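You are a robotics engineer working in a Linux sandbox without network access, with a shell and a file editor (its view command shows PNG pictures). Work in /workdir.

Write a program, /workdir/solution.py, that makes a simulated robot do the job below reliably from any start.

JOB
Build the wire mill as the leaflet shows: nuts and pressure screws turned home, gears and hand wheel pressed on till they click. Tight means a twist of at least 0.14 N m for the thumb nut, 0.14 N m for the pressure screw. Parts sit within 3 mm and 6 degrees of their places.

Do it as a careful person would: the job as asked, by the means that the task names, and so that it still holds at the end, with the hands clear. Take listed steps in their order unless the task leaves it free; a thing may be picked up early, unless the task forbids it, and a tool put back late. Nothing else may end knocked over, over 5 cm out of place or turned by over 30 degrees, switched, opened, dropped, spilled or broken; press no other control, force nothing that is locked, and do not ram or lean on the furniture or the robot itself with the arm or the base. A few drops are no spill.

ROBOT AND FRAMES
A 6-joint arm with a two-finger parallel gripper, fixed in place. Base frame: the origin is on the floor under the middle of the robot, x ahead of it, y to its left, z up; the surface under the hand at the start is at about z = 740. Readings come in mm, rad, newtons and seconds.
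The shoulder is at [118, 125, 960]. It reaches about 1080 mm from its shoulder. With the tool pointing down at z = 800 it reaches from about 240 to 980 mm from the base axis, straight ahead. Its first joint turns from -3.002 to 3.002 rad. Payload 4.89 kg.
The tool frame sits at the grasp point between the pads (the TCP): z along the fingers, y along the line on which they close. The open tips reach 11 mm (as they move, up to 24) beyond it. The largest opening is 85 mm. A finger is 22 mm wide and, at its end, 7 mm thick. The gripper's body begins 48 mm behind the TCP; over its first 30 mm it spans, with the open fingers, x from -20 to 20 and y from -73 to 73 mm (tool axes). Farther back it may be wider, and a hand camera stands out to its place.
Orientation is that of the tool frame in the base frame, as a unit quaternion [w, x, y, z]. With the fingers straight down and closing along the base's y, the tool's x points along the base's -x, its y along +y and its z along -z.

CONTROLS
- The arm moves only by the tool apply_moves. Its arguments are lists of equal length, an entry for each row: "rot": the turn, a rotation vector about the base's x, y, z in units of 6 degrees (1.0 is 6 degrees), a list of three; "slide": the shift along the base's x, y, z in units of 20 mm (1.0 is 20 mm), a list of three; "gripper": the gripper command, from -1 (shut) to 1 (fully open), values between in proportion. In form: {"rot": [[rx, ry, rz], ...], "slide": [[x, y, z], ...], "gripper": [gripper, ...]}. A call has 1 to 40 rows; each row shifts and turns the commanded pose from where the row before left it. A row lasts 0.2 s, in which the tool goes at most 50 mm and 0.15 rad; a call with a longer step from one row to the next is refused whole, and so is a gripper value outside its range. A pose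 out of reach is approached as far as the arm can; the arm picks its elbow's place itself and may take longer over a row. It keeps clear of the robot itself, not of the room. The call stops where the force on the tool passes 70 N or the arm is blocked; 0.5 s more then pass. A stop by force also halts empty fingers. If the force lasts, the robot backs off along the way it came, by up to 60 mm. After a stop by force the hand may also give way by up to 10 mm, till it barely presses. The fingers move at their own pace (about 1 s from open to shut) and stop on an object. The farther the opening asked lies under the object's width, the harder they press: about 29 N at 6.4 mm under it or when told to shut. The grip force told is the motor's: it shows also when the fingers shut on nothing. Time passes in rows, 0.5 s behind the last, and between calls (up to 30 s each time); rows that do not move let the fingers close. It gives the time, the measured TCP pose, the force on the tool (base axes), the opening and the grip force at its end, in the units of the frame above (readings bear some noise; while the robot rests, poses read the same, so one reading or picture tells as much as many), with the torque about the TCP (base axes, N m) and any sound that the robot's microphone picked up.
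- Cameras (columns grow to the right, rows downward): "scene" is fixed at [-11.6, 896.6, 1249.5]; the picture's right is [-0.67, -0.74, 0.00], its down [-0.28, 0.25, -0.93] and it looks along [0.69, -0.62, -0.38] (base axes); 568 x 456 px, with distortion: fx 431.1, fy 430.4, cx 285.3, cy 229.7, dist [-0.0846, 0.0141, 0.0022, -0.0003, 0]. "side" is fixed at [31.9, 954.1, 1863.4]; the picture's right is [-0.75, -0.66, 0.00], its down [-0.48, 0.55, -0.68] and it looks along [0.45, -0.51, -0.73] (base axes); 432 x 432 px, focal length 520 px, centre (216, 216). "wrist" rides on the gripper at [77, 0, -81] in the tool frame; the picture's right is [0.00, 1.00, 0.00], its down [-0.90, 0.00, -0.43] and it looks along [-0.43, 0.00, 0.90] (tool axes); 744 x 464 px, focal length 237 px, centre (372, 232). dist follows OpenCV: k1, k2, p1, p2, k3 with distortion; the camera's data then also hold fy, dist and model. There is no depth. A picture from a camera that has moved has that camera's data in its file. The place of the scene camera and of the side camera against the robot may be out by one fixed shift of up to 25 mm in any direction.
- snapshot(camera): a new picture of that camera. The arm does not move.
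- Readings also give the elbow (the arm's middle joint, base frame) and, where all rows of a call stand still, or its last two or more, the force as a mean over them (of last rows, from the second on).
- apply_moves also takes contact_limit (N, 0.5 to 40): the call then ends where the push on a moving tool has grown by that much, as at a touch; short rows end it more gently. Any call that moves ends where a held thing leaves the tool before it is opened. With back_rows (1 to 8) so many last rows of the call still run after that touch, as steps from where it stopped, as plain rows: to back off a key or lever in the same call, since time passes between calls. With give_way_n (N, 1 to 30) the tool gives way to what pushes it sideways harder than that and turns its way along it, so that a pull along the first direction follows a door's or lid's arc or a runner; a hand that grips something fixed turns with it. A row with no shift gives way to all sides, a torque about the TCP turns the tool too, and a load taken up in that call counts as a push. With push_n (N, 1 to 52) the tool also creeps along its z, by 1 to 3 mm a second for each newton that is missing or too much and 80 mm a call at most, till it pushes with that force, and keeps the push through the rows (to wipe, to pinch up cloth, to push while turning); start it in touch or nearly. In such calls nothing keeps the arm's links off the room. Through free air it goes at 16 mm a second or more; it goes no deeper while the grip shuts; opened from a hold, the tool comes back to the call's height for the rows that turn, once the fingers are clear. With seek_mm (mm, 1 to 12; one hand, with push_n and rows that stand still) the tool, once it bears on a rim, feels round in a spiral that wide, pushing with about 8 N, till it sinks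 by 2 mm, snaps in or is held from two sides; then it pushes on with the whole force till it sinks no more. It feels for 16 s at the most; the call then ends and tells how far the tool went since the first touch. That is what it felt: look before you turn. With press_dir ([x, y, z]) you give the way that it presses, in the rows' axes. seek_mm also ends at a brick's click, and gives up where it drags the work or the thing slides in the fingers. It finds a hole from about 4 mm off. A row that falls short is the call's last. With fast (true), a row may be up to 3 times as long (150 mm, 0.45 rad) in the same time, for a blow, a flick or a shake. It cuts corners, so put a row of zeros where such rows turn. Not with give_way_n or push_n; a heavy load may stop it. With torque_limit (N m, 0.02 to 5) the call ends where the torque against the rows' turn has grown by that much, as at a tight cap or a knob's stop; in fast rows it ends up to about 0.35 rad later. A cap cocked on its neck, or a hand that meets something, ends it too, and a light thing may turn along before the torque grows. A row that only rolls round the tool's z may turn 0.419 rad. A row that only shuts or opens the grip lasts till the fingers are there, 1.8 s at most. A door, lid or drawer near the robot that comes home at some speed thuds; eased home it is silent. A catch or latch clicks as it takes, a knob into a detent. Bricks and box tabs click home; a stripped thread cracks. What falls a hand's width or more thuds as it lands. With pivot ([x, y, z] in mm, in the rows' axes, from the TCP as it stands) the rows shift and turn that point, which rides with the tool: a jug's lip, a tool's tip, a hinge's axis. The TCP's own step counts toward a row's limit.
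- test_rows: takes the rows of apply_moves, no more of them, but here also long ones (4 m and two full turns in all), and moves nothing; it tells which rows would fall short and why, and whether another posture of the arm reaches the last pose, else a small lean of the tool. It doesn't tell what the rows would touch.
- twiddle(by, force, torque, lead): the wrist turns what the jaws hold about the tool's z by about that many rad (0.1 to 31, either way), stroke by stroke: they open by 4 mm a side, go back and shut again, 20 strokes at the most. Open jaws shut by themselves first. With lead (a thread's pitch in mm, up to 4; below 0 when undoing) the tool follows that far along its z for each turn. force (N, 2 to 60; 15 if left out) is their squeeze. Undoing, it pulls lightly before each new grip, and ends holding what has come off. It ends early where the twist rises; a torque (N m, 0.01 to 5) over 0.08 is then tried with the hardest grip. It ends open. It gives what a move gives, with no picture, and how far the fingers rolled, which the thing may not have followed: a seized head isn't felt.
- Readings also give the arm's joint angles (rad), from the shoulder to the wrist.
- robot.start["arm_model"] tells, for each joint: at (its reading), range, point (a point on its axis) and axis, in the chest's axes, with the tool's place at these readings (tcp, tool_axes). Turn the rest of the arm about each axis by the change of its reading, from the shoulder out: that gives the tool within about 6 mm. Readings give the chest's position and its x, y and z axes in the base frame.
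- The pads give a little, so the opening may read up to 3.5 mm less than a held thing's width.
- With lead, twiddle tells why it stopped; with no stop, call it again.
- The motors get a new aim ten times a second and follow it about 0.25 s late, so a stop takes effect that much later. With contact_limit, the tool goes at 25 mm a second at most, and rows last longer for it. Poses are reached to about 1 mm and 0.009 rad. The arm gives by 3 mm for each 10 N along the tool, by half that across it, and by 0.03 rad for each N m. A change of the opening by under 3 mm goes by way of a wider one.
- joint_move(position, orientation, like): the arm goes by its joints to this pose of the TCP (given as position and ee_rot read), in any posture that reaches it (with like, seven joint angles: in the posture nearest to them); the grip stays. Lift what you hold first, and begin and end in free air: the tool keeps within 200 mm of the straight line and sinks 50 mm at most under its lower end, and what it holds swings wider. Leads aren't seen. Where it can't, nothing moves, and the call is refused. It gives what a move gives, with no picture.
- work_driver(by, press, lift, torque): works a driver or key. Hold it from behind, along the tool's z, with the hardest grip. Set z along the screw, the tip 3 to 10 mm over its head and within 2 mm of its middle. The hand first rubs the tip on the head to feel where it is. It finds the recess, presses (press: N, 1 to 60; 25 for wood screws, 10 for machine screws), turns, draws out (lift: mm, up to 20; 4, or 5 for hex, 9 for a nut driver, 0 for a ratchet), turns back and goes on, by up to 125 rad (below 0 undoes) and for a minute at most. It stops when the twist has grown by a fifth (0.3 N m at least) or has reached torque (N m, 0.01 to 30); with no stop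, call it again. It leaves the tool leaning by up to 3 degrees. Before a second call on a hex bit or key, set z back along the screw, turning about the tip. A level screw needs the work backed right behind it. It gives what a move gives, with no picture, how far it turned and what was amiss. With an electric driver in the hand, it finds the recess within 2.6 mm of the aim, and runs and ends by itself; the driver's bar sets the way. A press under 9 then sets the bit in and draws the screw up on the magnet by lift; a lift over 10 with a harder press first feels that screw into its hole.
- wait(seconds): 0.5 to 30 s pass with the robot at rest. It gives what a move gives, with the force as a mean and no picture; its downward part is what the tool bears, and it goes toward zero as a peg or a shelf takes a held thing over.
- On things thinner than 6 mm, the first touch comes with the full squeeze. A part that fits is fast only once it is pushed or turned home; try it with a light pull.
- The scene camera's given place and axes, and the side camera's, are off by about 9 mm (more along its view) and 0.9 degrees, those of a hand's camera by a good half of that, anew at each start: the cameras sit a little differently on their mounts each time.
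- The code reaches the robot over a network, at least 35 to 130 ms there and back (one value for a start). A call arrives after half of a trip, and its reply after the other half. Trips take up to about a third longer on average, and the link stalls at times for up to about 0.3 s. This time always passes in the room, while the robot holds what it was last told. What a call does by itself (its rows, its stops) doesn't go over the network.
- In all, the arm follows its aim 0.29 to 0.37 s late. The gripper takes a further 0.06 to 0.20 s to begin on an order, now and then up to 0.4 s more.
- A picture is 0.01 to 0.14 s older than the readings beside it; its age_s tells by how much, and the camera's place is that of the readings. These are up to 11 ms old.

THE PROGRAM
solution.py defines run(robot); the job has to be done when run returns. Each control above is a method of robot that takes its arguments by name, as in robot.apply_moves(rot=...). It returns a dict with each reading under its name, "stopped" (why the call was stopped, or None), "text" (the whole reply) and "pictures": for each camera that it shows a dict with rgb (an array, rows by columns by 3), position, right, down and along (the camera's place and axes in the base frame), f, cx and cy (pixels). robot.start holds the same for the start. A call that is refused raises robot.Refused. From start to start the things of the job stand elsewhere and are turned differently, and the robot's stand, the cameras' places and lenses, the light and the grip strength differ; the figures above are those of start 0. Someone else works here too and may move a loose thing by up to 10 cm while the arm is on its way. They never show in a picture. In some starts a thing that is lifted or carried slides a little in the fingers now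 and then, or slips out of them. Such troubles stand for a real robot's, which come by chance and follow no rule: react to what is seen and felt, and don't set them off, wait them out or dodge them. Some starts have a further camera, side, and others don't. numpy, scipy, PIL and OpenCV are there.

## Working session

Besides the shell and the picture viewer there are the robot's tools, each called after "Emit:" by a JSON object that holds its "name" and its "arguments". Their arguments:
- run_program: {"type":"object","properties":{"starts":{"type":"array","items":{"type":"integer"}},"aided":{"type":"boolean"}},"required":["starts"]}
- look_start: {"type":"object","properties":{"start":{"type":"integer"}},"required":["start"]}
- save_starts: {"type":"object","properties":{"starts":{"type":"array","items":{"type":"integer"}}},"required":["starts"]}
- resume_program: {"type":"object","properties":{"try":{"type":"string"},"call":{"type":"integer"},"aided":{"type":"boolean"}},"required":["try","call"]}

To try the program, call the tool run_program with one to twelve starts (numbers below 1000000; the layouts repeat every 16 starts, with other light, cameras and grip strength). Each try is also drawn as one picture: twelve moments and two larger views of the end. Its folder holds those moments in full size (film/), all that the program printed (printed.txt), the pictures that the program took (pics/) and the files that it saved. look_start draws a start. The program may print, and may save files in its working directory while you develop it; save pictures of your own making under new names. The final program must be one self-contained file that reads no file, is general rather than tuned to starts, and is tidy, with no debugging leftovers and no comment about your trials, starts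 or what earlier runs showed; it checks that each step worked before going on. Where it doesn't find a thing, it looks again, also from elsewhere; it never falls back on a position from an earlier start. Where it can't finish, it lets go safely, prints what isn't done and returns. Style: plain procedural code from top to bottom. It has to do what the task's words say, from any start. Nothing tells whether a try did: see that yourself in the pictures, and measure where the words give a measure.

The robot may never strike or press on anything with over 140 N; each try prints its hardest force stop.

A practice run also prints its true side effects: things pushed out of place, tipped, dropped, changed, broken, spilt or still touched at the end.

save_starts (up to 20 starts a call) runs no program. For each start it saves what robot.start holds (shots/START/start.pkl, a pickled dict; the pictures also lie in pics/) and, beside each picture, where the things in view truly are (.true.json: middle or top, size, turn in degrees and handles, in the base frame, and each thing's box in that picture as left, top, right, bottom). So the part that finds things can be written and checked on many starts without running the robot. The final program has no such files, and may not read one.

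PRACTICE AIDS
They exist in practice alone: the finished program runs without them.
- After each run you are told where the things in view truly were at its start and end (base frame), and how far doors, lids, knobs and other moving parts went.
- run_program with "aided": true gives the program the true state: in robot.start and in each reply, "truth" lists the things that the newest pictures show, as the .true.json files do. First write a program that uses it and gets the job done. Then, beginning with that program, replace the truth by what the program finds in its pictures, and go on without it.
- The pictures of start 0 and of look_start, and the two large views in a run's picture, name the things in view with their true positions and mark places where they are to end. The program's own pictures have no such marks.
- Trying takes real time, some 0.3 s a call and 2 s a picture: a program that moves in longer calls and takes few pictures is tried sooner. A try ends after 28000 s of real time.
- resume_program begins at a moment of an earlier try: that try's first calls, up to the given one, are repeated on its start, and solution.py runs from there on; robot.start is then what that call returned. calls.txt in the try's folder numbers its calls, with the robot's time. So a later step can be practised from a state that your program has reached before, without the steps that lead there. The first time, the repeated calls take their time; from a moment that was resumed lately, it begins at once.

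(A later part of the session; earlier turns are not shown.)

```bash
cd /workdir && cat src/0_head* src/h_steps* src/i_look*
```

```text
"""Builds the wire mill from its parts, as the leaflet shows."""
from functools import cache
from itertools import combinations, product
from types import SimpleNamespace as Bag

import cv2
import numpy as np
from scipy.linalg import block_diag
from scipy.optimize import least_squares
from scipy.spatial import ConvexHull
from scipy.spatial.transform import Rotation


# ---------------------------------------------------------------- the leaflet's steps

def make_step(name, place, entry, lead, lean, way=-Z, across=0 * X, drop=0, R=np.eye(3), fasten=None, sink=0):
    """A part goes along way to its place. It meets the mill at entry mm from there and starts lead mm before that.
    The hand may lean so far, must not close along across, and may let go by drop mm early.
    A thread takes the part on by sink mm."""
    return Bag(name=name, pose=pose(place, R), entry=entry, lead=lead, lean=lean, way=way, across=across, drop=drop,
               fasten=fasten, sink=sink, part=None, turns=0)


LEVEL, SQUARE = turn(X, 90), turn(Z, 90)
CRADLED = {"grooved roll": (-145, 275, 19.6), "plain roll": (-75, 275, 19.6), "black gear": (-150, -285, 15.6),
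           "white gear": (-150, -345, 15.6), "hand wheel": (-63.4, -221, 36)}
STEPS = [*[make_step("bearing", (0, y, 42), 76.8, 30, 8, across=X, drop=3, R=SQUARE) for y in (42, -42)],
         make_step("grooved roll", (0, 0, 51), 16, 90, 8, R=LEVEL),
         *[make_step("red block", (0, y, 67), 59.7, 30, 15, across=X, drop=5, R=SQUARE) for y in (42, -42)],
         make_step("plain roll", (0, 0, 84), 16, 56, 8, R=LEVEL),
         *[make_step("black block", (0, y, 95), 26.8, 30, 15, across=X, drop=8, R=SQUARE) for y in (42, -42)],
         make_step("top plate", (0, 0, 121), 25, 12, 30),
         *[make_step("thumb nut", (y / 2, y, 133.8), 9, 12, 15, fasten="turn", sink=6) for y in (42, -42)],
         make_step("white gear", (0, -61.5, 84), 14.5, 12, 46, way=Y, drop=5, R=LEVEL, fasten="press"),
         make_step("black gear", (0, -61.5, 51), 18.4, 28, 46, way=Y, drop=10, R=LEVEL, fasten="press"),
         make_step("hand wheel", (0, -79.2, 51), 17, 12, 46, way=Y, drop=5, R=LEVEL, fasten="press"),
         *[make_step("pressure screw", (0, y, 155.6), 5.8, 12, 38, across=Y, fasten="turn", sink=8.1)
           for y in (42, -42)],
         make_step("pinion", (0, 0, 160.5), 17.5, 12, 30)]


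# ---------------------------------------------------------------- getting about and looking

EYE = np.array([77.0, 0, -81])  # the wrist camera's place on the tool


def is_gripped():
    return S.gap > S.grasp.pinch.width - 6 and S.reply["grip_force"] > 8


def check_grip(stopped):
    if S.held and (not is_gripped() or "left" in (stopped or "")):
        raise Trouble(f"the {S.held.name} slipped out of the fingers")


def go(*goals, step=42.0, degrees=7.5):
    """Move through free air. If something is in the way, back off the way that the hand came."""
    path = [S.tool, *rows_to(goals, step, degrees)]
    stopped = follow(path[1:])
    check_grip(stopped)
    if stopped or apart(S.tool, goals[-1])[0] > 12:
        reached = np.argmin([sum(apart(S.tool, T)) for T in path])
        follow(rows_to(path[max(0, reached - 1)::-1][:2]))
        raise Trouble(f"the arm did not get through: {stopped or 'out of reach'}")


def aim(T, within=0.7):
    """Correct what is left of the way to a pose."""
    for _ in range(3):
        off, degrees = apart(S.tool, T)
        if off > within or degrees > within + 0.2:
            go(T)


def safe_heights(poses):
    """How high the TCP has to be for hand, arm and load to pass over everything at each of the poses."""
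    heights, points = np.maximum(relief(13), 42), hand_points(85, 0 if S.held else 40)
    if S.held:
        points = np.vstack([points, apply(S.hold, S.held.shape.skin)])
    return poses[:, 2, 3] + 12 - np.minimum(headroom(heights, poses, points), arm_room(heights, poses))


def travel(goal, gap=None):
    """Go to a pose, no higher than it takes to pass over everything."""
    S.asked = gap or S.asked
    path = np.array([S.tool] + between(S.tool, goal, 13, 2.5))
    steps = abs(np.subtract.outer(range(len(path)), range(len(path))))
    z = np.maximum(path[:, 2, 3], (safe_heights(path) - 9 * np.maximum(0, steps - 2)).max(1))
    path[:, 2, 3] = np.minimum(np.maximum.accumulate(z), np.maximum.accumulate(z[::-1])[::-1])
    rise, sink = int(path[0, 2, 3] > S.tool[2, 3] + 2), int(path[-1, 2, 3] > goal[2, 3] + 2)
    go(*[path[0]] * 2 * rise, *path[3:-1:3], *[path[-1]] * 2 * sink, goal, step=48, degrees=8)


def look(target, distance, yaw, lean, off=0.0):
    """A view of a target from the given side, or from as near to that as the arm gets."""
    for more in range(0, 50, 5):
        R = hand(yaw * (1 - more / 60), lean + more)
        T = pose(target - distance * R @ turn(Y, -off) @ Z - R @ EYE, R)
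        T[2, 3] = max(T[2, 3], safe_heights(T[None])[0])
        if reachable(T):
            break
    travel(T, 85)
    return snapshot()


def bluest(view):
    """Where on the bench a view shows something blue and as tall as the mill's frame."""
    r, _, b = np.log(cv2.resize(view.rgb, None, fx=0.5, fy=0.5, interpolation=cv2.INTER_AREA) + 8.0).transpose(2, 0, 1)
    blue, spots = ramp(b - r, 0.2, 0.8), grid(1000, 10)
    spots = spots[(spots[:, 0] > 400) & (np.hypot(*spots.T[:2]) > 600)]
    index, inside = pixels_of(view, spots[:, None] + np.vstack([grid(40, 20, [5]), grid(20, 20, (40, 70, 100))]))
    return spots[(blue.take(index) * inside).sum(1).argmax()]


def find_mill():
    """Find the mill's frame, roughly at first, and take the measure of it and of the camera. Returns the views."""
    guess = bluest(view_of(S.robot.start["pictures"]["scene"]))
    for x, y in [guess[:2], *product((650, 800), (0, 300, -300, 600))]:
        options = [pose((x - back, y, 300), hand(0, 10)) for back in range(70, 400, 30)]
        go(shifted(S.tool, (300 - S.tool[2, 3]) * Z), next((T for T in options if reachable(T)), options[0]))
        view = snapshot()
        p = bluest(view)
        guesses = search(FRAME, [view], [pose(p, turn(Z, a)) for a in range(-90, 90, 4)], grid(36, 3), 3)
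        fitted = [fit(FRAME, T, [view], (8, 6, 4, 3, 2, 1.5), (15, 15, 10, 1.5, 1.5, 6)) for T in guesses]
        share, T = max(((found / (due + 100), T) for T in fitted for due, found in [agreement(FRAME, T, [view])]),
                       key=lambda result: result[0])
        note('mill', guess, p, share, T)
        if share > 0.35:
            break
    else:
        raise Trouble("the mill's frame is not to be seen")
    S.mill = S.mill @ twin(FRAME, pose(T[:3, 3] * (1, 1, 0), swing(T[:3, 2], Z) @ T[:3, :3]), np.eye(4))
    S.back_wall, S.side_wall = BENCH[1, 0], BENCH[0, 1]
    take(S.reply)
    add_thing("frame", FRAME, np.eye(4), True)
    S.leaflet = add_thing("leaflet", finish(leaflet_shape()), pose((125, 0, TABLE)), True)
    views = [look(70 * Z, *side) for side in ((260, 0, 10, 5), (200, 0, 40), (200, -80, 30, 3), (200, 80, 30, 3),
                                              (230, 150, 0, 15))]
    S.leaflet.pose, S.things = None, S.things[:1]
    align(views)
    calibrate(views, (4, 3, 2, 1.5))
    take(S.reply)
    return views


def sweep():
    """Views of the whole bench from above."""
    views = []
    for x, y in [(-130, y) for y in (-380, -190, 0, 190, 380)] + [(40, y) for y in (380, 190, 0, -190, -380)]:
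        options = [pose((x - 3 * lean, y, 195), hand(0, lean)) for lean in range(0, 45, 5)]
        T = next((T for T in options if reachable(T)), None)
        if T is not None:
            T[2, 3] = max(T[2, 3], safe_heights(T[None])[0])
            travel(T, 85)
            views.append(snapshot())
    return views


def survey(views):
    """Find the leaflet and all the parts."""
    views += sweep()
    calibrate(views, (3, 2, 1.5, 1.5))
    take(S.reply)
    for x, y, *size in HOLDERS:
        add_thing("holder", finish(holder_shape(*size)), pose((x, y, 0)), True)
    for view in views[5:]:
        study(view)
    S.leaflet.pose = find_leaflet(views[5:])
    S.things.append(S.leaflet)
    for s in STEPS:
        add_thing(s.name, KINDS[s.name], pose(CRADLED[s.name], LEVEL) if s.name in CRADLED else None)
    update(views)


def is_there(thing, views):
    """Whether the views bear out a part's pose, or None if they show too little of it."""
    s, chosen = thing.shape, best_views(views, thing.pose[:3, 3], 3, thing)
    if agreement(s, thing.pose, chosen, thing)[0] < 130:
        return None
    T = fit(s, thing.pose, chosen, (2, 1.5), (1, 1, 0.5, 1, 1, 2), but=thing)
    note('there', thing.name, len(chosen), clarity(thing, T, chosen), filled(s, T, chosen), mismatch(s, T, thing.pose))
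    return bool(clarity(thing, T, chosen) > 1.1 and mismatch(s, T, thing.pose) < 3)


def update(views, centre=np.zeros(3), reach=700):
    """Forget the parts that are no longer where they were, and find the missing ones."""
    for view in views:
        study(view)
    for thing in loose():
        if apart(thing.pose, pose(centre))[0] < reach - 60 and is_there(thing, views) is False:
            forget(thing)
    find_parts(views, centre, reach)


def look_around(p):
    """Look at a place from three sides and take stock of the parts round it."""
    p = np.array([p[0], p[1], 10])
    yaws = (-65, 0, 65) if unwound_yaw(S.tool) < 0 else (65, 0, -65)
    views = [look(p, 215, yaw, 15) for yaw in yaws]
    update(views, p, 230)
    return views


def look_at_mill():
    """Views of the mill from all round. If it has been pushed, the origin is moved along with it."""
    sides = [(230, 150, 0, 15), (200, 80, 30, 3), (200, 0, 40), (200, -80, 30, 3), (230, -150, 0, 15)]
    views = [look(70 * Z, *side) for side in sides[::-1 if unwound_yaw(S.tool) < 0 else 1]]
    T = fit(FRAME, np.eye(4), views, (10, 8, 6, 4, 3, 2, 1.5), (8, 8, 1e-3, 1e-3, 1e-3, 5), but=S.things[0])
    still, moved = shares(FRAME, [np.eye(4), T], views, S.things[0])
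    note('mill at', still, moved, T)
    if moved > still + 0.04:
        S.mill, S.tool = S.mill @ T, inv(T) @ S.tool
        for thing in S.things:
            if thing.pose is not None and not thing.built:
                thing.pose = inv(T) @ thing.pose
    for view in views:
        study(view)
    return views


def hunt(name):
    """The loose parts of a name, after looking ever more widely for those that are missing."""
    def lost():
        return [thing for thing in missing() if thing.name == name]

    for thing in lost():
        if thing.pose is None and thing.last is not None:
            look_around(thing.last[:3, 3])
    if lost():
        update(sweep())
    if lost():
        views = look_at_mill()
        for view in views:
            study_mill(view, KINDS[name].colour)
        find_parts(views, reach=100, anyhow=True, heights=range(14, 180, 11))
    for p in product((-120, 70), (-300, -100, 100, 300)):
        if lost():
            find_parts(look_around(p), np.array([*p, 0]), 200, anyhow=True)
    things = [thing for thing in loose() if thing.name == name]
    if not things:
        raise Trouble(f"no {name} is to be seen")
    return things


def confirm(thing):
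    """Look whether a part and its neighbours still lie where they did. If not, find them anew."""
    s, view, was = thing.shape, snapshot(), thing.pose
    if agreement(s, was, [view], thing)[0] < 40:  # the mill hides it
        return True
    study(view)
    turned = [pose(was[:3, 3], turn(Z, a) @ was[:3, :3]) for a in range(-30, 31, 10)]
    fitted = [fit(s, T, [view], (4, 3, 2, 1.5), (1.5, 1.5, 1e-3, 1e-3, 1e-3, 4), but=thing)
              for T in (was, *search(s, [view], turned, grid(15, 1.5), 1), *[was @ F for F in s.flips])]
    own, *rivals = shares(s, fitted, [view], thing)
    again = doubts(s, was) > 0
    note('confirm', thing.name, own, np.array(rivals), clarity(thing, fitted[0], [view]), filled(s, fitted[0], [view]), mismatch(s, fitted[0], was), again, fitted[0])
    if clarity(thing, fitted[0], [view]) < (0.9 if again else 1.3) or own < max(rivals) - (0.2 if again else 0.04):
        s.doubted.append(was)
        forget(thing)
        look_around(was[:3, 3])
        return False
    thing.pose, thing.sure = fitted[0], np.inf
    gone = [t for t in loose() if t is not thing and apart(t.pose, was)[0] < 170 and is_there(t, [view]) is False]
    if gone and not again:
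        s.doubted.append(thing.pose)
        look_around((gone[0].pose[:3, 3] + was[:3, 3]) / 2)
        return False
    return True


def look_in_hand():
    """Measure how the held part sits between the fingers. If it has slid, then most likely downwards."""
    s, view, T = S.held.shape, snapshot(), S.tool @ S.hold
    closing = S.tool[:3, 1]
    along = T[:3, 2] if abs(T[:3, 2] @ closing) < 0.7 else T[:3, 1]
    axes = np.c_[np.cross(closing, along), closing, along]
    spin, pads = S.grasp.pinch.spin, S.tool @ pose(15 * Z)
    still = fit(s, T, [view], (3, 2, 1.5), (0.6, 0.1, 0.6, 0.3, 1.5, spin / 2), axes)
    turned = [pads @ pose(R=turn(Y, a)) @ inv(pads) @ T @ pose(R=turn(Z, b)) for a in range(-24, 25, 4)
              for b in ([0] if s.round or spin < 2 else range(-18, 19, 6))]
    shifts = grid(11, 1)[:, [0, 2, 1]] @ S.tool[:3, :3].T
    guesses = search(s, [view], turned, shifts, 3) + search(s, [view], [T], np.outer(range(2, 12), -Z), 1)
    slid = [fit(s, U, [view], (4, 3, 2, 1.5), (3, 0.1, 3, 0.3, 6, spin), axes) for U in guesses]
    odd = [min(0.2, 0.05 + 0.04 * np.hypot(*(U - T)[:2, 3])) for U in slid]
    best = (still, *slid)[np.argmax(shares(s, [still, *slid], [view]) - [0, *odd])]
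    note('inhand', S.held.name, shares(s, [still, *slid], [view]), np.r_[(best - T)[:3, 3], np.degrees(rotvec(best[:3, :3] @ T[:3, :3].T))], best is still, best)
    S.hold = inv(S.tool) @ best


def own_colour(thing, T, views):
    """The share of a part's visible surface that has the right colour in the views if it stands at T."""
    s, hits = thing.shape, [0.4]
    for view in views:
        points = apply(T, s.skin[::1 + len(s.skin) // 300])
        planes = np.vstack([screens(view, T[:3, 3], s.radius, thing), carried(s.planes, T)])
        index, inside = pixels_of(view, points)
        index = index[inside & ~hidden(planes, points, camera(view)[:3, 3], 0.6)]
        hits += list(view.colours.reshape(-1, 5)[index, s.colour] / 255)
    return np.mean(hits)


def seen_in_mill(thing, step, home, views):
    """The pose in which the views show a part at home or on the way there, or None."""
    s, views = thing.shape, best_views(views, home[:3, 3], 3, thing) or views
    turned = [home @ pose(R=turn(Z, a)) for a in (range(-40, 41, 4) if step.name == "pinion" else [0])]
    shifts = -np.outer(np.arange(step.entry + step.sink if len(views) > 1 else 1), step.way)
    fitted = [fit(s, T, views, (3, 2, 1.5), (1, 1, 1, 1, 1, 2), but=thing)
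              for T in (home, *search(s, views, turned, shifts, 1))]
    share = shares(s, fitted, views, thing)
    best = int(share[1] > share[0] + 0.05)
    note('seated', step.name, len(views), share, clarity(thing, fitted[best], views), own_colour(thing, fitted[best], views), (fitted[best] - home)[:3, 3], apart(fitted[best], home)[1])
    seen = clarity(thing, fitted[best], views) > 1.5 and (thing.built or own_colour(thing, fitted[best], views) > 0.2)
    return fitted[best] if seen else None


def is_home(T, home):
    return T is not None and apart(T, home)[0] < 3 and apart(T, home)[1] < 4.5
```

```bash
cd /workdir && cat src/j_work*
```

```text
# ---------------------------------------------------------------- handling the parts

GIVE = 0.3  # how far the arm gives along the tool, in mm for each N


def touch(T, limit, step=5):
    """Move towards a pose until the push grows by a limit. Returns whether it did."""
    stopped = follow(rows_to([T], step), contact_limit=limit)
    check_grip(stopped)
    return bool(stopped)


def take_up(thing, grasp):
    """Pick a part up. Returns False if things no longer lie as planned."""
    S.failed.append(thing.pose @ grasp.G)
    travel(thing.pose @ grasp.G @ pose(-HOVER * Z), grasp.opening)
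    if not confirm(thing):
        S.failed.pop()
        return False
    T, width = thing.pose @ grasp.G, grasp.pinch.width
    go(T @ pose(-14 * Z), step=16)
    if not touch(T, 5, 3.5):
        aim(T)
    elif apart(S.tool, T)[0] < 3.5:
        go(S.tool @ pose(-Z))
    else:
        note('bumped', apart(S.tool, T)[0], S.force)
        go(T @ pose(-HOVER * Z), step=16)
        forget(thing)
        look_around(thing.last[:3, 3])
        return False
    planned, seen = inv(grasp.G), inv(S.tool) @ thing.pose
    grip(0)
    S.hold = shifted(planned, (seen - planned)[:3, 3] * (1, 0, 1))
    S.held, S.grasp = thing, grasp
    forget(thing)
    note('gripped', thing.name, width, S.gap, seen[:3, 3] - planned[:3, 3])
    if abs(S.gap - width) > 4:
        let_go(thing.last, 40)
        raise Trouble(f"the fingers missed the {thing.name}")
    S.failed.pop()
    go(shifted(S.tool, 24 * Z), step=8)
    return True


def let_go(T, back, opening=None):
    """Open the fingers, take the part to be at T and draw back along them."""
    S.held.pose, S.held = T, None
    grip(opening or S.grasp.opening)
    go(S.tool @ pose(-back * Z), step=14)


def put_down(seat, drop):
    """Set the held part down as seat says, or let go of it from drop mm above that."""
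    s, planned = S.held.shape, seat @ S.grasp.G
    travel(shifted(planned, (drop + 20) * Z))
    look_in_hand()
    if tilt(seat @ inv(S.hold)) > max(30, tilt(planned) + 3) or not reachable(seat @ inv(S.hold)):
        seat = standing(s, (planned @ S.hold)[:3, :3], seat[:2, 3], seat[2, 3] + lowest(s, seat[:3, :3]))
    go(shifted(seat @ inv(S.hold), (drop + 7) * Z), step=12)
    touch(shifted(seat @ inv(S.hold), (drop or -3) * Z), 3, 1.2)
    let_go(seat if seat is S.held.last else tipped(s, seat), 30)


def way_left(step):
    return (step.pose[:3, 3] - (S.tool @ S.hold)[:3, 3]) @ step.way


def seek(step, reach, drop):
    """Push the held part on. If it is stuck more than drop mm short, feel round for the way in, reach mm wide."""
    push, left = {"push_n": 8, "press_dir": (S.mill[:3, :3] @ step.way).tolist()}, way_left(step)
    check_grip(follow([S.tool] * 8, **push))
    note('pressed', left, way_left(step), S.force)
    if way_left(step) > max(left - 2, drop + 2):
        check_grip(follow([S.tool] * 3, seek_mm=reach, **push))
        note('sought', way_left(step), S.force)


def slide_in(step, drop):
    """Slide the held part on till it is drop mm short of its place. Returns whether it got there."""
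    for _ in range(4):
        first = min(max(6, way_left(step) - step.entry + 6), way_left(step) - drop)
        met = touch(shifted(S.tool, step.way * first), 4, 2)
        note('entered', met, way_left(step), S.force)
        if way_left(step) < step.entry - 3.5:
            met = touch(shifted(S.tool, step.way * (way_left(step) - drop)), 8)
            note('deep', met, way_left(step), drop, S.force)
            if not met or way_left(step) < drop + 2.5:
                return True
        seek(step, 3, drop)
        if not drop + 2.5 < way_left(step) < step.entry - 3.5:
            break
    return way_left(step) < drop + 2.5


def is_in_hole():
    """Whether the held screw, eased off what it stands on, is held from the side."""
    low = S.tool
    go(shifted(low, (1 + GIVE * max(0, S.force[2] + 2)) * Z))
    held = touch(shifted(low, Z) @ pose(4 * Y), 4, 1)
    note('felt', held, (S.tool - low)[:3, 3], S.force)
    go(low)
    return held


def stand_in(step):
    """Lower a screw till it touches. Returns whether its tip has found the hole."""
    if not touch(shifted(S.tool, (way_left(step) + 6) * step.way), 4, 2):
        return False
    note('entered', way_left(step), S.force)
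    if way_left(step) > 2:
        seek(step, 3, 0)
    if is_in_hole():
        return True
    seek(step, 6, -step.entry)
    return is_in_hole()


def insert(step, plan):
    """Bring the held part to its place, feeling for the way in where it bears on a rim."""
    def short_by(mm):
        return shifted(plan.seat @ inv(S.hold), -step.way * mm)

    travel(short_by(step.entry + step.lead))
    for _ in range(3):
        look_in_hand()
        go(short_by(step.entry + step.lead))
        if not touch(short_by(step.entry + 3), 6):
            aim(short_by(step.entry + 3))
        if stand_in(step) if step.name == "pressure screw" else slide_in(step, plan.drop):
            return
        go(shifted(S.tool, -step.way * (step.entry + step.lead - way_left(step))), step=8)
    raise Trouble(f"the {step.name} does not go into its place")


def roll_to(yaw, gap, **options):
    """Set the fingers, then roll the upright tool to a yaw."""
    by = yaw - unwound_yaw(S.tool)
    n = int(abs(by) / 23) + 1
    rows = [pose(S.tool[:3, 3], turn(Z, by * i / n) @ S.tool[:3, :3]) for i in range(n + 1)]
    return follow(rows, [gap] * len(rows), **options)


def tighten():
    """Twist with the hardest grip. Returns whether the twist rose to well over what counts as tight."""
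    for torque in (0.22, 0.175):
        stopped = take(S.robot.twiddle(by=0.9, torque=torque))
        note('twiddle', torque, stopped)
        if "rose" in (stopped or ""):
            return True
    return False


def turn_home(step):
    """Run a nut or a screw down its thread with a grip that slides before it strips, then tighten it."""
    nut = step.name == "thumb nut"
    width, tips = (21.4, 123.5) if nut else (50.8, 138.5)
    place = np.r_[step.pose[:2, 3], tips + tip_reach(width)]
    free = unwound_yaw(S.tool) + np.degrees(joints(S.tool).roll)
    middle, half = (free, 140) if nut else (90 if free > 0 else -90, 60)
    half = min(half, 165 - abs(middle - free))
    start, tight = pose(place, hand(middle + half)), False
    S.asked = width + 9
    above = shifted(S.tool, max(0, place[2] + 35 - S.tool[2, 3]) * Z)
    go(above, above, shifted(start, 35 * Z), shifted(start, 25 * Z))
    touch(start, 6)
    for stroke in range(int(1800 / half)):
        aim(start, 1.6 if stroke else 0.7)
        stopped = roll_to(middle - half, width - 117 / width, torque_limit=0.1)
        step.turns += (middle + half - unwound_yaw(S.tool)) / 360
        note('stroke', stroke, step.turns, S.gap, S.reply["grip_force"], S.force, S.reply["ft_torque"], unwound_yaw(S.tool) - middle, stopped)
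        if S.gap < width - 1.7:
            break
        roll_to(middle + half, width + 9)
        if stopped:
            aim(start)
            tight = tighten()
            if tight:
                break
            roll_to(middle + half, width + 9)
    S.asked = width + 9
    go(S.tool, shifted(S.tool, 45 * Z), step=14)
    if not tight or step.turns < 3.5:
        raise Trouble(f"the {step.name} does not turn home")


def press_home(step):
    """Push a gear or the wheel along its shaft with the edges of both fingertips till it clicks."""
    face, gap = (9.6 if step.name == "hand wheel" else 7), 14
    R = turn(X, 12) @ hand(90)
    home = pose(step.pose[:3, 3] - face * Y - R @ (-11, 0, tip_reach(gap)), R)
    start = shifted(home, (step.part.pose[1, 3] - step.pose[1, 3] - 6) * Y)
    travel(shifted(start, (0, -8, 40)), gap)
    go(start, step=14)
    aim(start)
    for limit in (7, 10, 14, 14):
        if "snap" not in S.heard:
            met = touch(shifted(home, 3 * Y), limit, 1)
            note('press', limit, met, S.tool[:3, 3] - home[:3, 3], S.force, S.heard)
    go(start, step=6)
    go(shifted(start, (0, -8, 40)), step=14)
    if "snap" not in S.heard:
        raise Trouble(f"the {step.name} does not click")


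# ---------------------------------------------------------------- building the mill

def in_the_way(thing, step, planner):
    """The loose parts that have to go before a planner finds a grasp for a part."""
    def distance(other):
        return min(apart(other.pose, T)[0] for T in (thing.pose, step.pose))

    near = sorted((t for t in loose() if t is not thing and distance(t) < 200),
                  key=lambda other: distance(other) + 999 * (other.name in CRADLED), reverse=True)
    if not near or not planner(thing, step, near):
        return []
    for other in list(near):
        rest = [t for t in near if t is not other]
        if rest and planner(thing, step, rest):
            near = rest
    return near


def next_move(step):
    """The part to take up next for a step, the plan for it, and whether that brings it to its place."""
    things = hunt(step.name)
    plans = [(plan.cost, i, plan) for i, thing in enumerate(things) for plan in [plan_step(thing, step)] if plan]
    if plans:
        return things[min(plans)[1]], min(plans)[2], True
    asides = [(thing, plan, False) for thing in things for plan in [plan_aside(thing, step)] if plan]
    for thing, plan, _ in asides if step.name not in CRADLED else []:
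        moved = Bag(**vars(thing) | {"pose": tipped(thing.shape, plan.seat)})
        if min(angle(thing.pose[2, :3], seat[2, :3]) for seat, _ in seats_of(thing, step)) > 10:
            return thing, plan, False
        if plan_step(moved, step, [thing]):
            return thing, plan, False
    for planner in [plan_step] if asides else [plan_step, plan_aside]:
        for other in in_the_way(things[0], step, planner):
            plan = plan_aside(other, next(s for s in STEPS if s.name == other.name))
            if plan:
                return other, plan, False
    if not asides:
        for thing in things:
            thing.shape.doubted += [thing.pose] * 2
            forget(thing)
        raise Trouble(f"there is no way to grasp the {step.name}")
    return asides[0]


def bring(step):
    """Get a part into its place, by way of the mat where it has to be turned or another one is in the way."""
    for _ in range(12):
        thing, plan, direct = next_move(step)
        note('plan', thing.name, direct, plan.pinch.width, plan.opening, plan.cost, plan.drop, tilt(thing.pose @ plan.G), tilt(plan.seat @ plan.G), thing.pose)
        if not take_up(thing, plan):
            continue
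        if not direct:
            put_down(plan.seat, plan.drop)
            continue
        S.heard = ""
        insert(step, plan)
        seat = plan.seat
        if step.fasten == "press":
            if not plan.drop:
                touch(shifted(S.tool, (way_left(step) + 3) * Y), 7, 1)
                note('pushed', way_left(step), S.heard)
            seat = shifted(seat, -way_left(step) * Y)
        step.part, thing.built = thing, True
        return let_go(seat, 10 if step.fasten == "turn" else 45, min(85, plan.pinch.width + 7))
    raise Trouble(f"the {step.name} could not be brought to its place")


def home_of(thing, step):
    """The pose in which a part is to end."""
    R = step.pose[:3, :3] if thing.pose is None else thing.pose[:3, :3]
    return shifted(twin(thing.shape, step.pose, pose(R=R)), step.sink * step.way)


def fasten(step):
    """Press or turn a part home where its step calls for that, and check that it is there."""
    thing = step.part
    if step.fasten == "press" and "snap" not in S.heard:
        press_home(step)
    if step.fasten == "turn":
        turn_home(step)
    thing.pose = home = home_of(thing, step)
    if step.fasten != "press":
        between_posts = step.across @ X > 0
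        view = look(home[:3, 3], 190, np.copysign(70, unwound_yaw(S.tool)), 20, 3) if between_posts else snapshot()
        study(view)
        if not (is_home(seen_in_mill(thing, step, home, [view]), home)
                or is_home(seen_in_mill(thing, step, home, look_at_mill()), home)):
            raise Trouble(f"the {step.name} is not to be seen in its place")


def recover(step):
    """After a mishap, put back what is still held, or else look where the part has got to."""
    if S.held and is_gripped():
        return put_down(S.held.last, 0)
    thing, p = S.held or step.part, S.tool[:3, 3]
    if S.held:
        S.held = None
        grip(S.grasp.pinch.width + 7)
    go(S.tool @ pose(-25 * Z), step=14)
    if not thing or thing.name != step.name or not thing.built and np.hypot(*(p - step.pose[:3, 3])[:2]) > 60:
        return look_around(p)
    thing.pose = home = home_of(thing, step)
    views = look_at_mill()
    thing.pose = seen_in_mill(thing, step, home, views)
    thing.built = is_home(thing.pose, home) or thing.pose is not None and bool(step.fasten)
    step.part = thing if thing.built else None
    if thing.pose is None:
        update(views, reach=260)


def carry_out(step):
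    """Do one step of the leaflet, over again where something goes amiss."""
    troubles = []
    while len(troubles) < 10 and all(troubles.count(why) < 3 or "slipped" in why for why in troubles):
        try:
            if troubles:
                recover(step)
            if not step.part:
                bring(step)
            return fasten(step)
        except (Trouble, S.robot.Refused) as error:
            troubles.append(str(error))
            note('TROUBLE', str(error))
    raise Trouble(troubles[-1])


def leave():
    """Set down what is still held, if need be right below the hand, and take the hand clear of everything."""
    try:
        if S.held and is_gripped():
            put_down(S.held.last, 0)
    except (Trouble, S.robot.Refused) as error:
        print(f"Could not put the part back: {error}.")
    if S.held and is_gripped():
        follow(rows_to([shifted(S.tool, (TABLE - S.tool[2, 3]) * Z)], 5), contact_limit=4)
        grip(min(85, S.gap + 15))
    follow(rows_to([shifted(S.tool, 60 * Z)]))


def run(robot):
    S.robot, S.reply, S.mill, S.mount = robot, robot.start, pose(752 * Z), np.eye(4)
    S.back_wall, S.side_wall = np.inf, -np.inf
    S.things, S.failed, S.held, S.asked, S.heard = [], [], None, 85, ""
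    measure_arm(robot.start)
    take(robot.start)
    done = 0
    try:
        survey(find_mill())
        for step in STEPS:
            note('STEP', done, step.name)
            carry_out(step)
            done += 1
    except Exception as error:
        note('CRASH', __import__('traceback').format_exc())
        print(f"Stopped: {error}. Not done: {', '.join(step.name for step in STEPS[done:])}.")
    leave()
```

```bash
cd /workdir && cat src/g_plan*; tail -30 runs/020_start64/log.txt | cut -c1-260
```

```text
# ---------------------------------------------------------------- keeping clear of things

MAP = np.array([(-450, -800), (550, 800)])
FLOOR = np.float32(ground(np.stack(np.mgrid[slice(*MAP[:, 0]), slice(*MAP[:, 1])], axis=-1)))


def footprint(thing):
    """The cells that a thing covers on the map of the bench, and how high it stands in each."""
    if getattr(thing, "mapped", None) is not thing.pose:
        hull = apply(thing.pose, thing.shape.hull)[:, :2]
        low, high = np.clip([hull.min(0) - 4, hull.max(0) + 5], *MAP).astype(int)
        xy = np.stack(np.mgrid[low[0]:high[0], low[1]:high[1]], axis=-1, dtype=np.float32)
        tops = np.full(xy.shape[:2], TABLE, np.float32)
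        for planes in np.float32(carried(thing.shape.bulk, thing.pose)):
            up = np.where(abs(planes[:, 2]) < 1e-4, 1e-4, planes[:, 2])
            z = (0.2 - xy @ planes[:, :2].T - planes[:, 3]) / up
            top = z[..., up > 0].min(-1)
            tops = np.where(top > z[..., up < 0].max(-1), np.maximum(tops, top), tops)
        thing.mapped, thing.cells = thing.pose, (tuple(map(slice, low - MAP[0], high - MAP[0])), tops)
    return thing.cells


def relief(margin, but=()):
    """A height map of the bench with a cell for each mm, where all things are wider by a margin."""
    heights = FLOOR.copy()
    for thing in S.things:
        if thing.pose is not None and all(thing is not other for other in but):
            cells, tops = footprint(thing)
            heights[cells] = np.maximum(heights[cells], tops)
    form = cv2.MORPH_ELLIPSE if margin < 6 else cv2.MORPH_RECT
    return cv2.dilate(heights, cv2.getStructuringElement(form, (2 * margin + 1,) * 2))


def height_over(heights, points):
    cells = np.clip(points[..., :2] + np.float32(0.5 - MAP[0]), 0, np.float32(heights.shape) - 1).astype(np.int32)
    return points[..., 2] - heights[cells[..., 0], cells[..., 1]]


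def headroom(heights, poses, points):
    """How far points that ride with each of the poses stay above a height map."""
    poses = np.float32(poses)
    return height_over(heights, np.float32(points) @ poses[:, :3, :3].mT + poses[:, None, :3, 3]).min(1)


@cache
def hand_points(gap, closed):
    """Points on the hand's surface, close together on the fingertips."""
    points = []
    for low, high in hand_boxes(gap, closed):
        step, more = (3.3, 0) if high[2] > 0 else (8, 1.5) if high[2] > -47 else (12, 3)
        axes = [np.linspace(a - more, b + more, int((b - a) / step) + 2) for a, b in zip(low, high)]
        cloud = np.array(list(product(*axes)))
        points.append(cloud[((cloud == cloud[0]) | (cloud == cloud[-1])).any(1)])
    return np.float32(np.vstack(points))


def spikes():
    """The tops of the mill's studs and of the top plate's pin, which are too thin for a height map."""
    return np.array([(21, 42, 136), (-21, -42, 136), (0, 0, 160 if len(built()) > 9 else 0)])


def arm_room(heights, poses):
    """How far the wrist and the forearm stay above a height map and off the spikes, at tool poses."""
    links = np.float32(apply(inv(S.mill), np.array(joints(np.array(poses)).links) + S.arm.base))
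    start, run = links[:, 0], links[:, 1] - links[:, 0]
    centres = np.array([start + u * run for u in np.linspace(0, 1, 6, dtype=np.float32)])
    room = height_over(heights, centres[..., None, :] - np.float32(43 * SPIRAL[:66:3])).min((0, 1, 3))
    for top in spikes():
        u = np.clip(np.sum((top - start) * run, -1) / np.sum(run * run, -1), 0, 1)
        room = np.minimum(room, np.linalg.norm(start + u[..., None] * run - top, axis=-1).min(0) - 46)
    return room


def caught(poses, points, gap, closed, margin=0.0):
    """For each tool pose and each point, whether the point is within a margin of the hand."""
    poses = np.float32(poses)
    x, y, z = ((np.float32(points) - poses[:, None, :3, 3]) @ poses[:, :3, :3]).transpose(2, 0, 1).copy()
    y, hit = abs(y), False
    for a, b in np.float32(hand_boxes(gap, closed)[6:] + np.multiply.outer((-margin, margin), (1, 1, 1))):
        hit = hit | (x > a[0]) & (x < b[0]) & (y > a[1]) & (y < b[1]) & (z > a[2]) & (z < b[2])
    return hit


# ---------------------------------------------------------------- choosing a grasp

HOVER = 58  # how far back from a grasp the hand stops to look


def grasps(s):
    """All the ways to hold a shape: tool poses in its frame, how poor each hold is, and its pinch."""
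    poses, costs, pinches = [], [], []
    offsets = np.array(list(product(range(-8, 9, 2), [0], np.arange(-6, 19, 1.5))))
    for (k, way), lean in product(enumerate(s.pinches), np.arange(0, 360, 7.5)):
        R = turn(Y, lean) @ DOWN
        patch = np.insert(way.patch, 1, 0, axis=1) @ R
        tips = patch.mean(0) + offsets
        depth, aside = tips[:, 2:] - patch[:, 2], abs(tips[:, :1] - patch[:, 0])
        held = (depth > 0.5) & (depth < 36) & (aside < 10.5)
        count, bite = held.sum(1) + 1e-9, (depth * held).max(1) + 1e-9
        middle = held @ patch / count[:, None]
        spread = np.sqrt(abs(held @ np.sum(patch ** 2, 1) / count - np.sum(middle ** 2, 1)))
        off = np.linalg.norm((middle - s.mass @ way.frames[0] @ R)[:, ::2], axis=1)
        cost = off / 20 + abs(offsets[:, 0]) / 12 + 2 / (1 + spread) + 8 / bite + 0.5 * (1 - count / len(patch))
        good = (count > 2.5) & (bite > 4)
        G = np.tile(pose(R=R), (good.sum(), 1, 1))
        G[:, :3, 3] = (tips[good] - tip_reach(way.width) * Z) @ R.T
        for frame, flip in product(way.frames, HALF_TURNS[:2]):
            poses.append(np.float32(pose(R=frame) @ G @ pose(R=flip)))
            costs.append(cost[good] + way.cost)
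            pinches += [k] * len(G)
    return np.vstack(poses), np.concatenate(costs), np.array(pinches)


@cache
def hand_corners(gap, closed):
    return np.vstack([corners(*b) for b in hand_boxes(gap, closed)])


def likely_grasps(thing, but, worst=np.inf):
    """The grasps of a part that are in reach where it lies and pass a rough check for room."""
    s, found = thing.shape, []
    G, cost, pinches = grasps(s)
    T = np.float32(thing.pose) @ G
    index = np.flatnonzero((tilt(T) < 61) & (abs(T[:, 2, 1]) < 0.7))
    index = index[reachable(T[index]) & reachable(T[index] @ pose(-HOVER * Z))]
    cost[index] += ((tilt(T[index]) / 45) ** 2 + 2 * abs(T[index, 2, 1]) + 1.5 * np.minimum(0, T[index, 2, 0]) ** 2
                    + abs(joints(T[index]).roll - joints(S.tool).roll) / 12)
    for F in S.failed:
        cost += 4 * ((np.linalg.norm(T[:, :3, 3] - F[:3, 3], axis=1) < 20) & (T[:, :3, 2] @ F[:3, 2] > 0.96)
                     & (abs(T[:, :3, 1] @ F[:3, 1]) > 0.9))
    maps = [relief(margin, (thing, *but)) for margin in (4, 1)]
    for k, way in enumerate(way for way in s.pinches if way.cost < worst):
        left, width = index[pinches[index] == k], way.width + 1 + 4.5 * len(s.outer)
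        for heights, wider, extra in zip(maps, (15, 7), (0, 0.5)):
            opening = min(85, way.width + wider + 3 * len(s.outer))
            some = left[headroom(heights, T[left], hand_corners(opening, way.width)) > 1.4]
            some = some[~caught(G[some], s.hull[::1 + len(s.hull) // 40], width + 5, width).any(1)]
            some = some[arm_room(heights, T[some]) > 4] if len(some) else some
            found += [Bag(G=G[i].astype(float), cost=cost[i] + extra, pinch=way, opening=opening, heights=heights)
                      for i in some]
    return found


def is_free(heights, T, grasp):
    """Whether the hand can come to T along its fingers and close there."""
    line = [T @ pose(-back * Z) for back in (0, 10, 22, 38, HOVER)]
    return (headroom(heights, line[:1], hand_points(grasp.opening, grasp.pinch.width))[0] > 1.4
            and headroom(heights, line[1:], hand_points(grasp.opening, grasp.opening)).min() > 1.4
            and arm_room(heights, line[::4]).min() > 4
            and not caught(line, spikes(), grasp.opening, grasp.pinch.width, 6).any())


def can_take(thing, grasp):
    """Whether a grasp is free of other things and meets the part nowhere but at the pads."""
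    if not hasattr(grasp, "free"):
        s, line = thing.shape, [grasp.G @ pose(-back * Z) for back in (-1.5, 15)]
        width = grasp.pinch.width + 1 + 4.5 * len(s.outer)
        grasp.free = (is_free(grasp.heights, thing.pose @ grasp.G, grasp)
                      and not caught(line, s.skin, width + 5, width).any())
    return grasp.free


def seats_of(thing, step):
    """The poses in which a part may end, each with what it costs to choose it."""
    s = thing.shape
    spins = range(0, 360, 30) if s.round or step.name == "hand wheel" else [0]
    seats = [(step.pose @ pose(R=F @ turn(Z, a)), 3.0 * (a > 0 and not s.round)) for F in s.twins for a in spins]
    return [(seat, cost + apart(seat, thing.pose)[1] / 200) for seat, cost in seats]


def plan_step(thing, step, but=()):
    """A grasp that takes a part straight to its place, with the seat and how far short of it to let go; or None."""
    start = -step.way * (step.entry + step.lead)
    around, seats = relief(4, (thing, *but, *built())), seats_of(thing, step)
    if headroom(around, [shifted(step.pose, u * start) for u in (0, 0.5, 1)], thing.shape.skin).min() < 3:
        return None
    found, options = likely_grasps(thing, but, 1), []
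    G, costs = np.reshape([grasp.G for grasp in found], (-1, 4, 4)), np.array([grasp.cost for grasp in found])
    for k, (seat, extra) in enumerate(seats):
        T = seat @ G
        index = np.flatnonzero((tilt(T) < step.lean + 1) & (abs(T[:, 2, 1]) < 0.05) & (T[:, :3, 2] @ step.way > -0.01)
                               & (abs(T[:, :3, 1] @ step.across) < 0.05))
        index = index[reachable(T[index]) & reachable(shifted(T[index], start + 30 * Z))]
        effort = costs + extra + (tilt(T) / 45) ** 2 + 3 * np.maximum(0, T[:, :3, 0] @ step.way)
        options += [(effort[i] + drop / 10, i, k, drop, found[i].pinch.width)
                    for i in index for drop in np.arange(0, step.drop + 0.1, 2.5)]
    _, index, seat, drop, width = np.reshape(sorted(options), (-1, 5)).T
    T = np.array([seat for seat, _ in seats])[seat.astype(int)] @ G[index.astype(int)]
    T[:, :3, 3] -= np.outer(drop, step.way)
    mill = np.vstack([apply(t.pose, t.shape.skin) + step.way * back for t in built() for back in (0, 7, 14)])
    left = np.arange(len(T))
    while len(left):
        k, left = left[0], left[1:]
        grasp, gaps = found[int(index[k])], (min(85, round(width[k] + 7)), width[k])
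        hit = mill[caught(T[k:k + 1], mill, *gaps, 1.2)[0]]
        line = [shifted(T[k], u * (start + drop[k] * step.way)) for u in (0, 0.5, 1)]
        if len(hit):
            left = left[(width[left] != width[k]) | ~caught(T[left], hit[::1 + len(hit) // 4], *gaps, 1.2).any(1)]
        elif min(headroom(around, line, hand_points(*gaps)).min() + 5, arm_room(around, line).min()) < 8:
            left = left[(T[left, :3, :3] * T[k, :3, :3]).sum((1, 2)) < 2.999]
        elif not can_take(thing, grasp):
            left = left[index[left] != index[k]]
        else:
            return Bag(**vars(grasp), seat=seats[int(seat[k])][0], drop=drop[k])
    return None


def free_spots(thing, but):
    """Places on the mat, away from the mill's gear side, with room for a leaning hand; the nearest first."""
    heights, spots, chosen = relief(1, (thing, *but)), grid(380, 10)[:, :2], []
    room = cv2.distanceTransform(np.uint8(heights == 0), cv2.DIST_L2, 3)[tuple((spots - MAP[0]).astype(int).T)]
    room[(abs(spots[:, 0]) < 85) & (spots[:, 1] < 0) & (spots[:, 1] > -200)] = 0
    spots, room = spots[room > room.max() / 3], room[room > room.max() / 3] - thing.shape.radius
    outward = spots - apply(inv(S.mill), S.arm.base)[:2]
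    T = np.array([pose((*xy, 28), hand(np.degrees(np.arctan2(y, x)), 42)) for xy, (x, y) in zip(spots, outward)])
    handy = reachable(T) & (arm_room(heights, T) > 15) & (headroom(heights, T, hand_points(50, 50)) > 0)
    T[:, :3, :3] = hand(0)
    way = np.linalg.norm(spots - thing.pose[:2, 3], axis=1) + np.hypot(*spots.T)
    for i in np.argsort(way / 40 - np.minimum(room, 35) - 25 * handy - 30 * (joints(T).spare > 25)):
        if room[i] > 8 and len(chosen) < 10 and all(np.linalg.norm(spots[i] - spot) > 35 for spot in chosen):
            chosen.append(spots[i])
    return chosen


def plan_aside(thing, step, but=()):
    """A grasp that sets a part down on free mat, as near to its final attitude as can be; or None.
    A squat part may be let go on an edge, from where it tips the rest of the way."""
    s, found, spots = thing.shape, likely_grasps(thing, but), free_spots(thing, but)
    if not found or not spots:
        return None
    G, costs = np.array([grasp.G for grasp in found]), np.array([grasp.cost for grasp in found])
    low = np.array([apply(grasp.G, hand_corners(grasp.opening, grasp.pinch.width)) for grasp in found], np.float32)
    heights, wanted, options = relief(4, (thing, *but)), [seat[2, :3] for seat, _ in seats_of(thing, step)], []
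    for rest, edge in product(s.rests[abs(s.rests).max(1) > 0.93], (0, 22, -22) if s.radius < 36 else [0]):
        top = min(wanted, key=lambda other: angle(rest, other))
        up = Rotation.from_rotvec(np.radians(edge) * G[:, :3, 1]).apply(rest)
        lean = np.degrees(np.arccos(np.clip(-np.sum(G[:, :3, 2] * up, 1), -1, 1)))
        drop = np.maximum(0, 1.5 + (up @ s.hull.T).min(1) - np.einsum("nij,nj->ni", low, up).min(1))
        effort = costs + (lean / 45) ** 2 + angle(rest, top) / 8 + drop / 4 + abs(edge) / 50
        index = np.flatnonzero((lean < 56) & (abs(G[:, :3, 1] @ rest) < 0.2) & (drop < 4.5))
        options += [(effort[i], i, up[i], np.cross(rest, np.cross(top, rest)), drop[i]) for i in index]
    for _, i, up, top, drop in sorted(options, key=lambda option: option[0])[:3000]:
        if can_take(thing, found[i]):
            seats = np.array([standing(s, turn(Z, yaw) @ swing(up, Z), xy, drop)
                              for xy in spots for yaw in range(0, 360, 30)])
            T, start = seats @ G[i], thing.pose @ G[i]
            outward = unit(seats[:, :3, 3] - apply(inv(S.mill), S.arm.base)) * (1, 1, 0)
            effort = (np.arange(len(T)) // 12 / 4 + abs(joints(T).roll - joints(start).roll) / 2
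                      + np.linalg.norm(T[:, :3, 2] - start[:3, 2], axis=1)
                      + 6 * np.sum(seats[:, :3, :3] @ top * outward, axis=1))
            index = np.flatnonzero(reachable(T) & reachable(T @ pose(-HOVER * Z)))
            for k in index[effort[index].argsort()]:
                if is_free(heights, T[k], found[i]):
                    return Bag(**vars(found[i]), seat=shifted(seats[k], -drop * Z), drop=drop)
    return None
1301.8 #659 p94 stroke 17 5.97 50.70 7.70 [-0.2,-0.5,0.3] [0.06 0.02 -0.17] -43.84 stopped in row 7: the torque grew by the amount asked; the commanded pose is now the measured one
1320.1 #664 p94 twiddle 0.22 the twist at the wrist rose to the torque asked for
1322.3 #666 p95 seated pressure screw 1 [0.38,0.38] 2.95 0.76 [0.02,-0.36,-0.19] 0.22
      true [-0.3,-42.1,129.9] tilt 0
1322.3 #666 p95 STEP 16 pinion
   cpu 215 real 2507
1322.3 #666 p95 plan pinion True 17 35 1.26 0.00 0.00 0.00 <[-171.9,-400.8,6.0] z[-0.0,0.0,1.0] x[-0.69,0.73,-0.0]>
1328.0 #668 p96 confirm pinion 0.58 [0.58] 2.91 0.82 0.25 False <[-171.8,-401.0,6.0] z[-0.0,0.0,1.0] x[-0.69,0.73,-0.0]>
      err [0.48,0.17,-0.12] tilt 0
1333.9 #672 p96 gripped pinion 17 18.40 [-0.25,0.6,-0.32]
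1337.8 #674 p96 DROP pinion 4 14 <[-114.7,-267.6,102.9] z[0.0,0.0,-1.0] x[0.85,-0.52,0.0]>
1337.8 #674 p96 TROUBLE the pinion slipped out of the fingers
1349.2 #682 p99 find pinion 0.60 0 0.77 <[-130.9,-293.8,15.6] z[-0.08,0.99,0.07] x[-0.92,-0.1,0.38]>
1349.2 #682 p99 plan pinion False 30 48 4.34 1.11 41.72 23.00 <[-130.9,-293.8,15.6] z[-0.08,0.99,0.07] x[-0.92,-0.1,0.38]>
1361.2 #684 p100 confirm pinion 0.59 [0.59] 2.66 0.95 0.69 False <[-131.0,-293.3,15.6] z[-0.09,0.99,0.07] x[-0.92,-0.11,0.38]>
      err [0.2,-0.4,-2.2] tilt 87
1367.9 #689 p100 gripped pinion 30 31.00 [-0.41,0.18,-0.22]
1372.7 #692 p101 inhand pinion [0.22,0.25,0.25,0.32,0.22] [-0.01,-0.05,-0.33,-0.65,0.02,-0.05] True <[-90.0,-129.9,44.3] z[0.0,0.39,0.92] x[-0.87,-0.46,0.2]>
      err [-2.7,1.5,-0.9] tilt 24
1379.1 #696 p101 plan pinion True 17 35 1.11 0.00 0.00 0.00 <[-90.0,-137.8,18.0] z[-0.0,-0.0,1.0] x[-0.87,-0.5,-0.0]>
1384.5 #698 p102 confirm pinion 0.44 [0.43] 2.40 0.81 2.40 False <[-91.1,-139.5,18.0] z[-0.0,0.0,1.0] x[-0.88,-0.48,-0.0]>
      err [0.2,-0.41,-0.12] tilt 0
1391.2 #703 p102 gripped pinion 17 17.50 [-0.51,-0.14,-0.12]
1395.2 #706 p103 inhand pinion [0.43,0.4,0.41,0.54,0.4] [0.2,0.0,-0.0,0.0,1.6,1.0] True <[0.3,1.0,189.9] z[0.03,0.01,1.0] x[-1.0,-0.01,0.03]>
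      err [-0.39,0.13,-0.26] tilt 0
1399.4 #709 p103 entered False 11.68 [2.9,0.8,-1.1]
1400.8 #710 p103 deep False 0.88 0.00 [0.3,-0.7,3.1]
1403.8 #713 p104 seated pinion 1 [0.42,0.42] 2.23 0.53 [0.21,-0.16,0.29] 1.36
      true [-0.3,-0.1,161.9] tilt 0
1405.5 #714 p104 END cpu 230 real 2617
```

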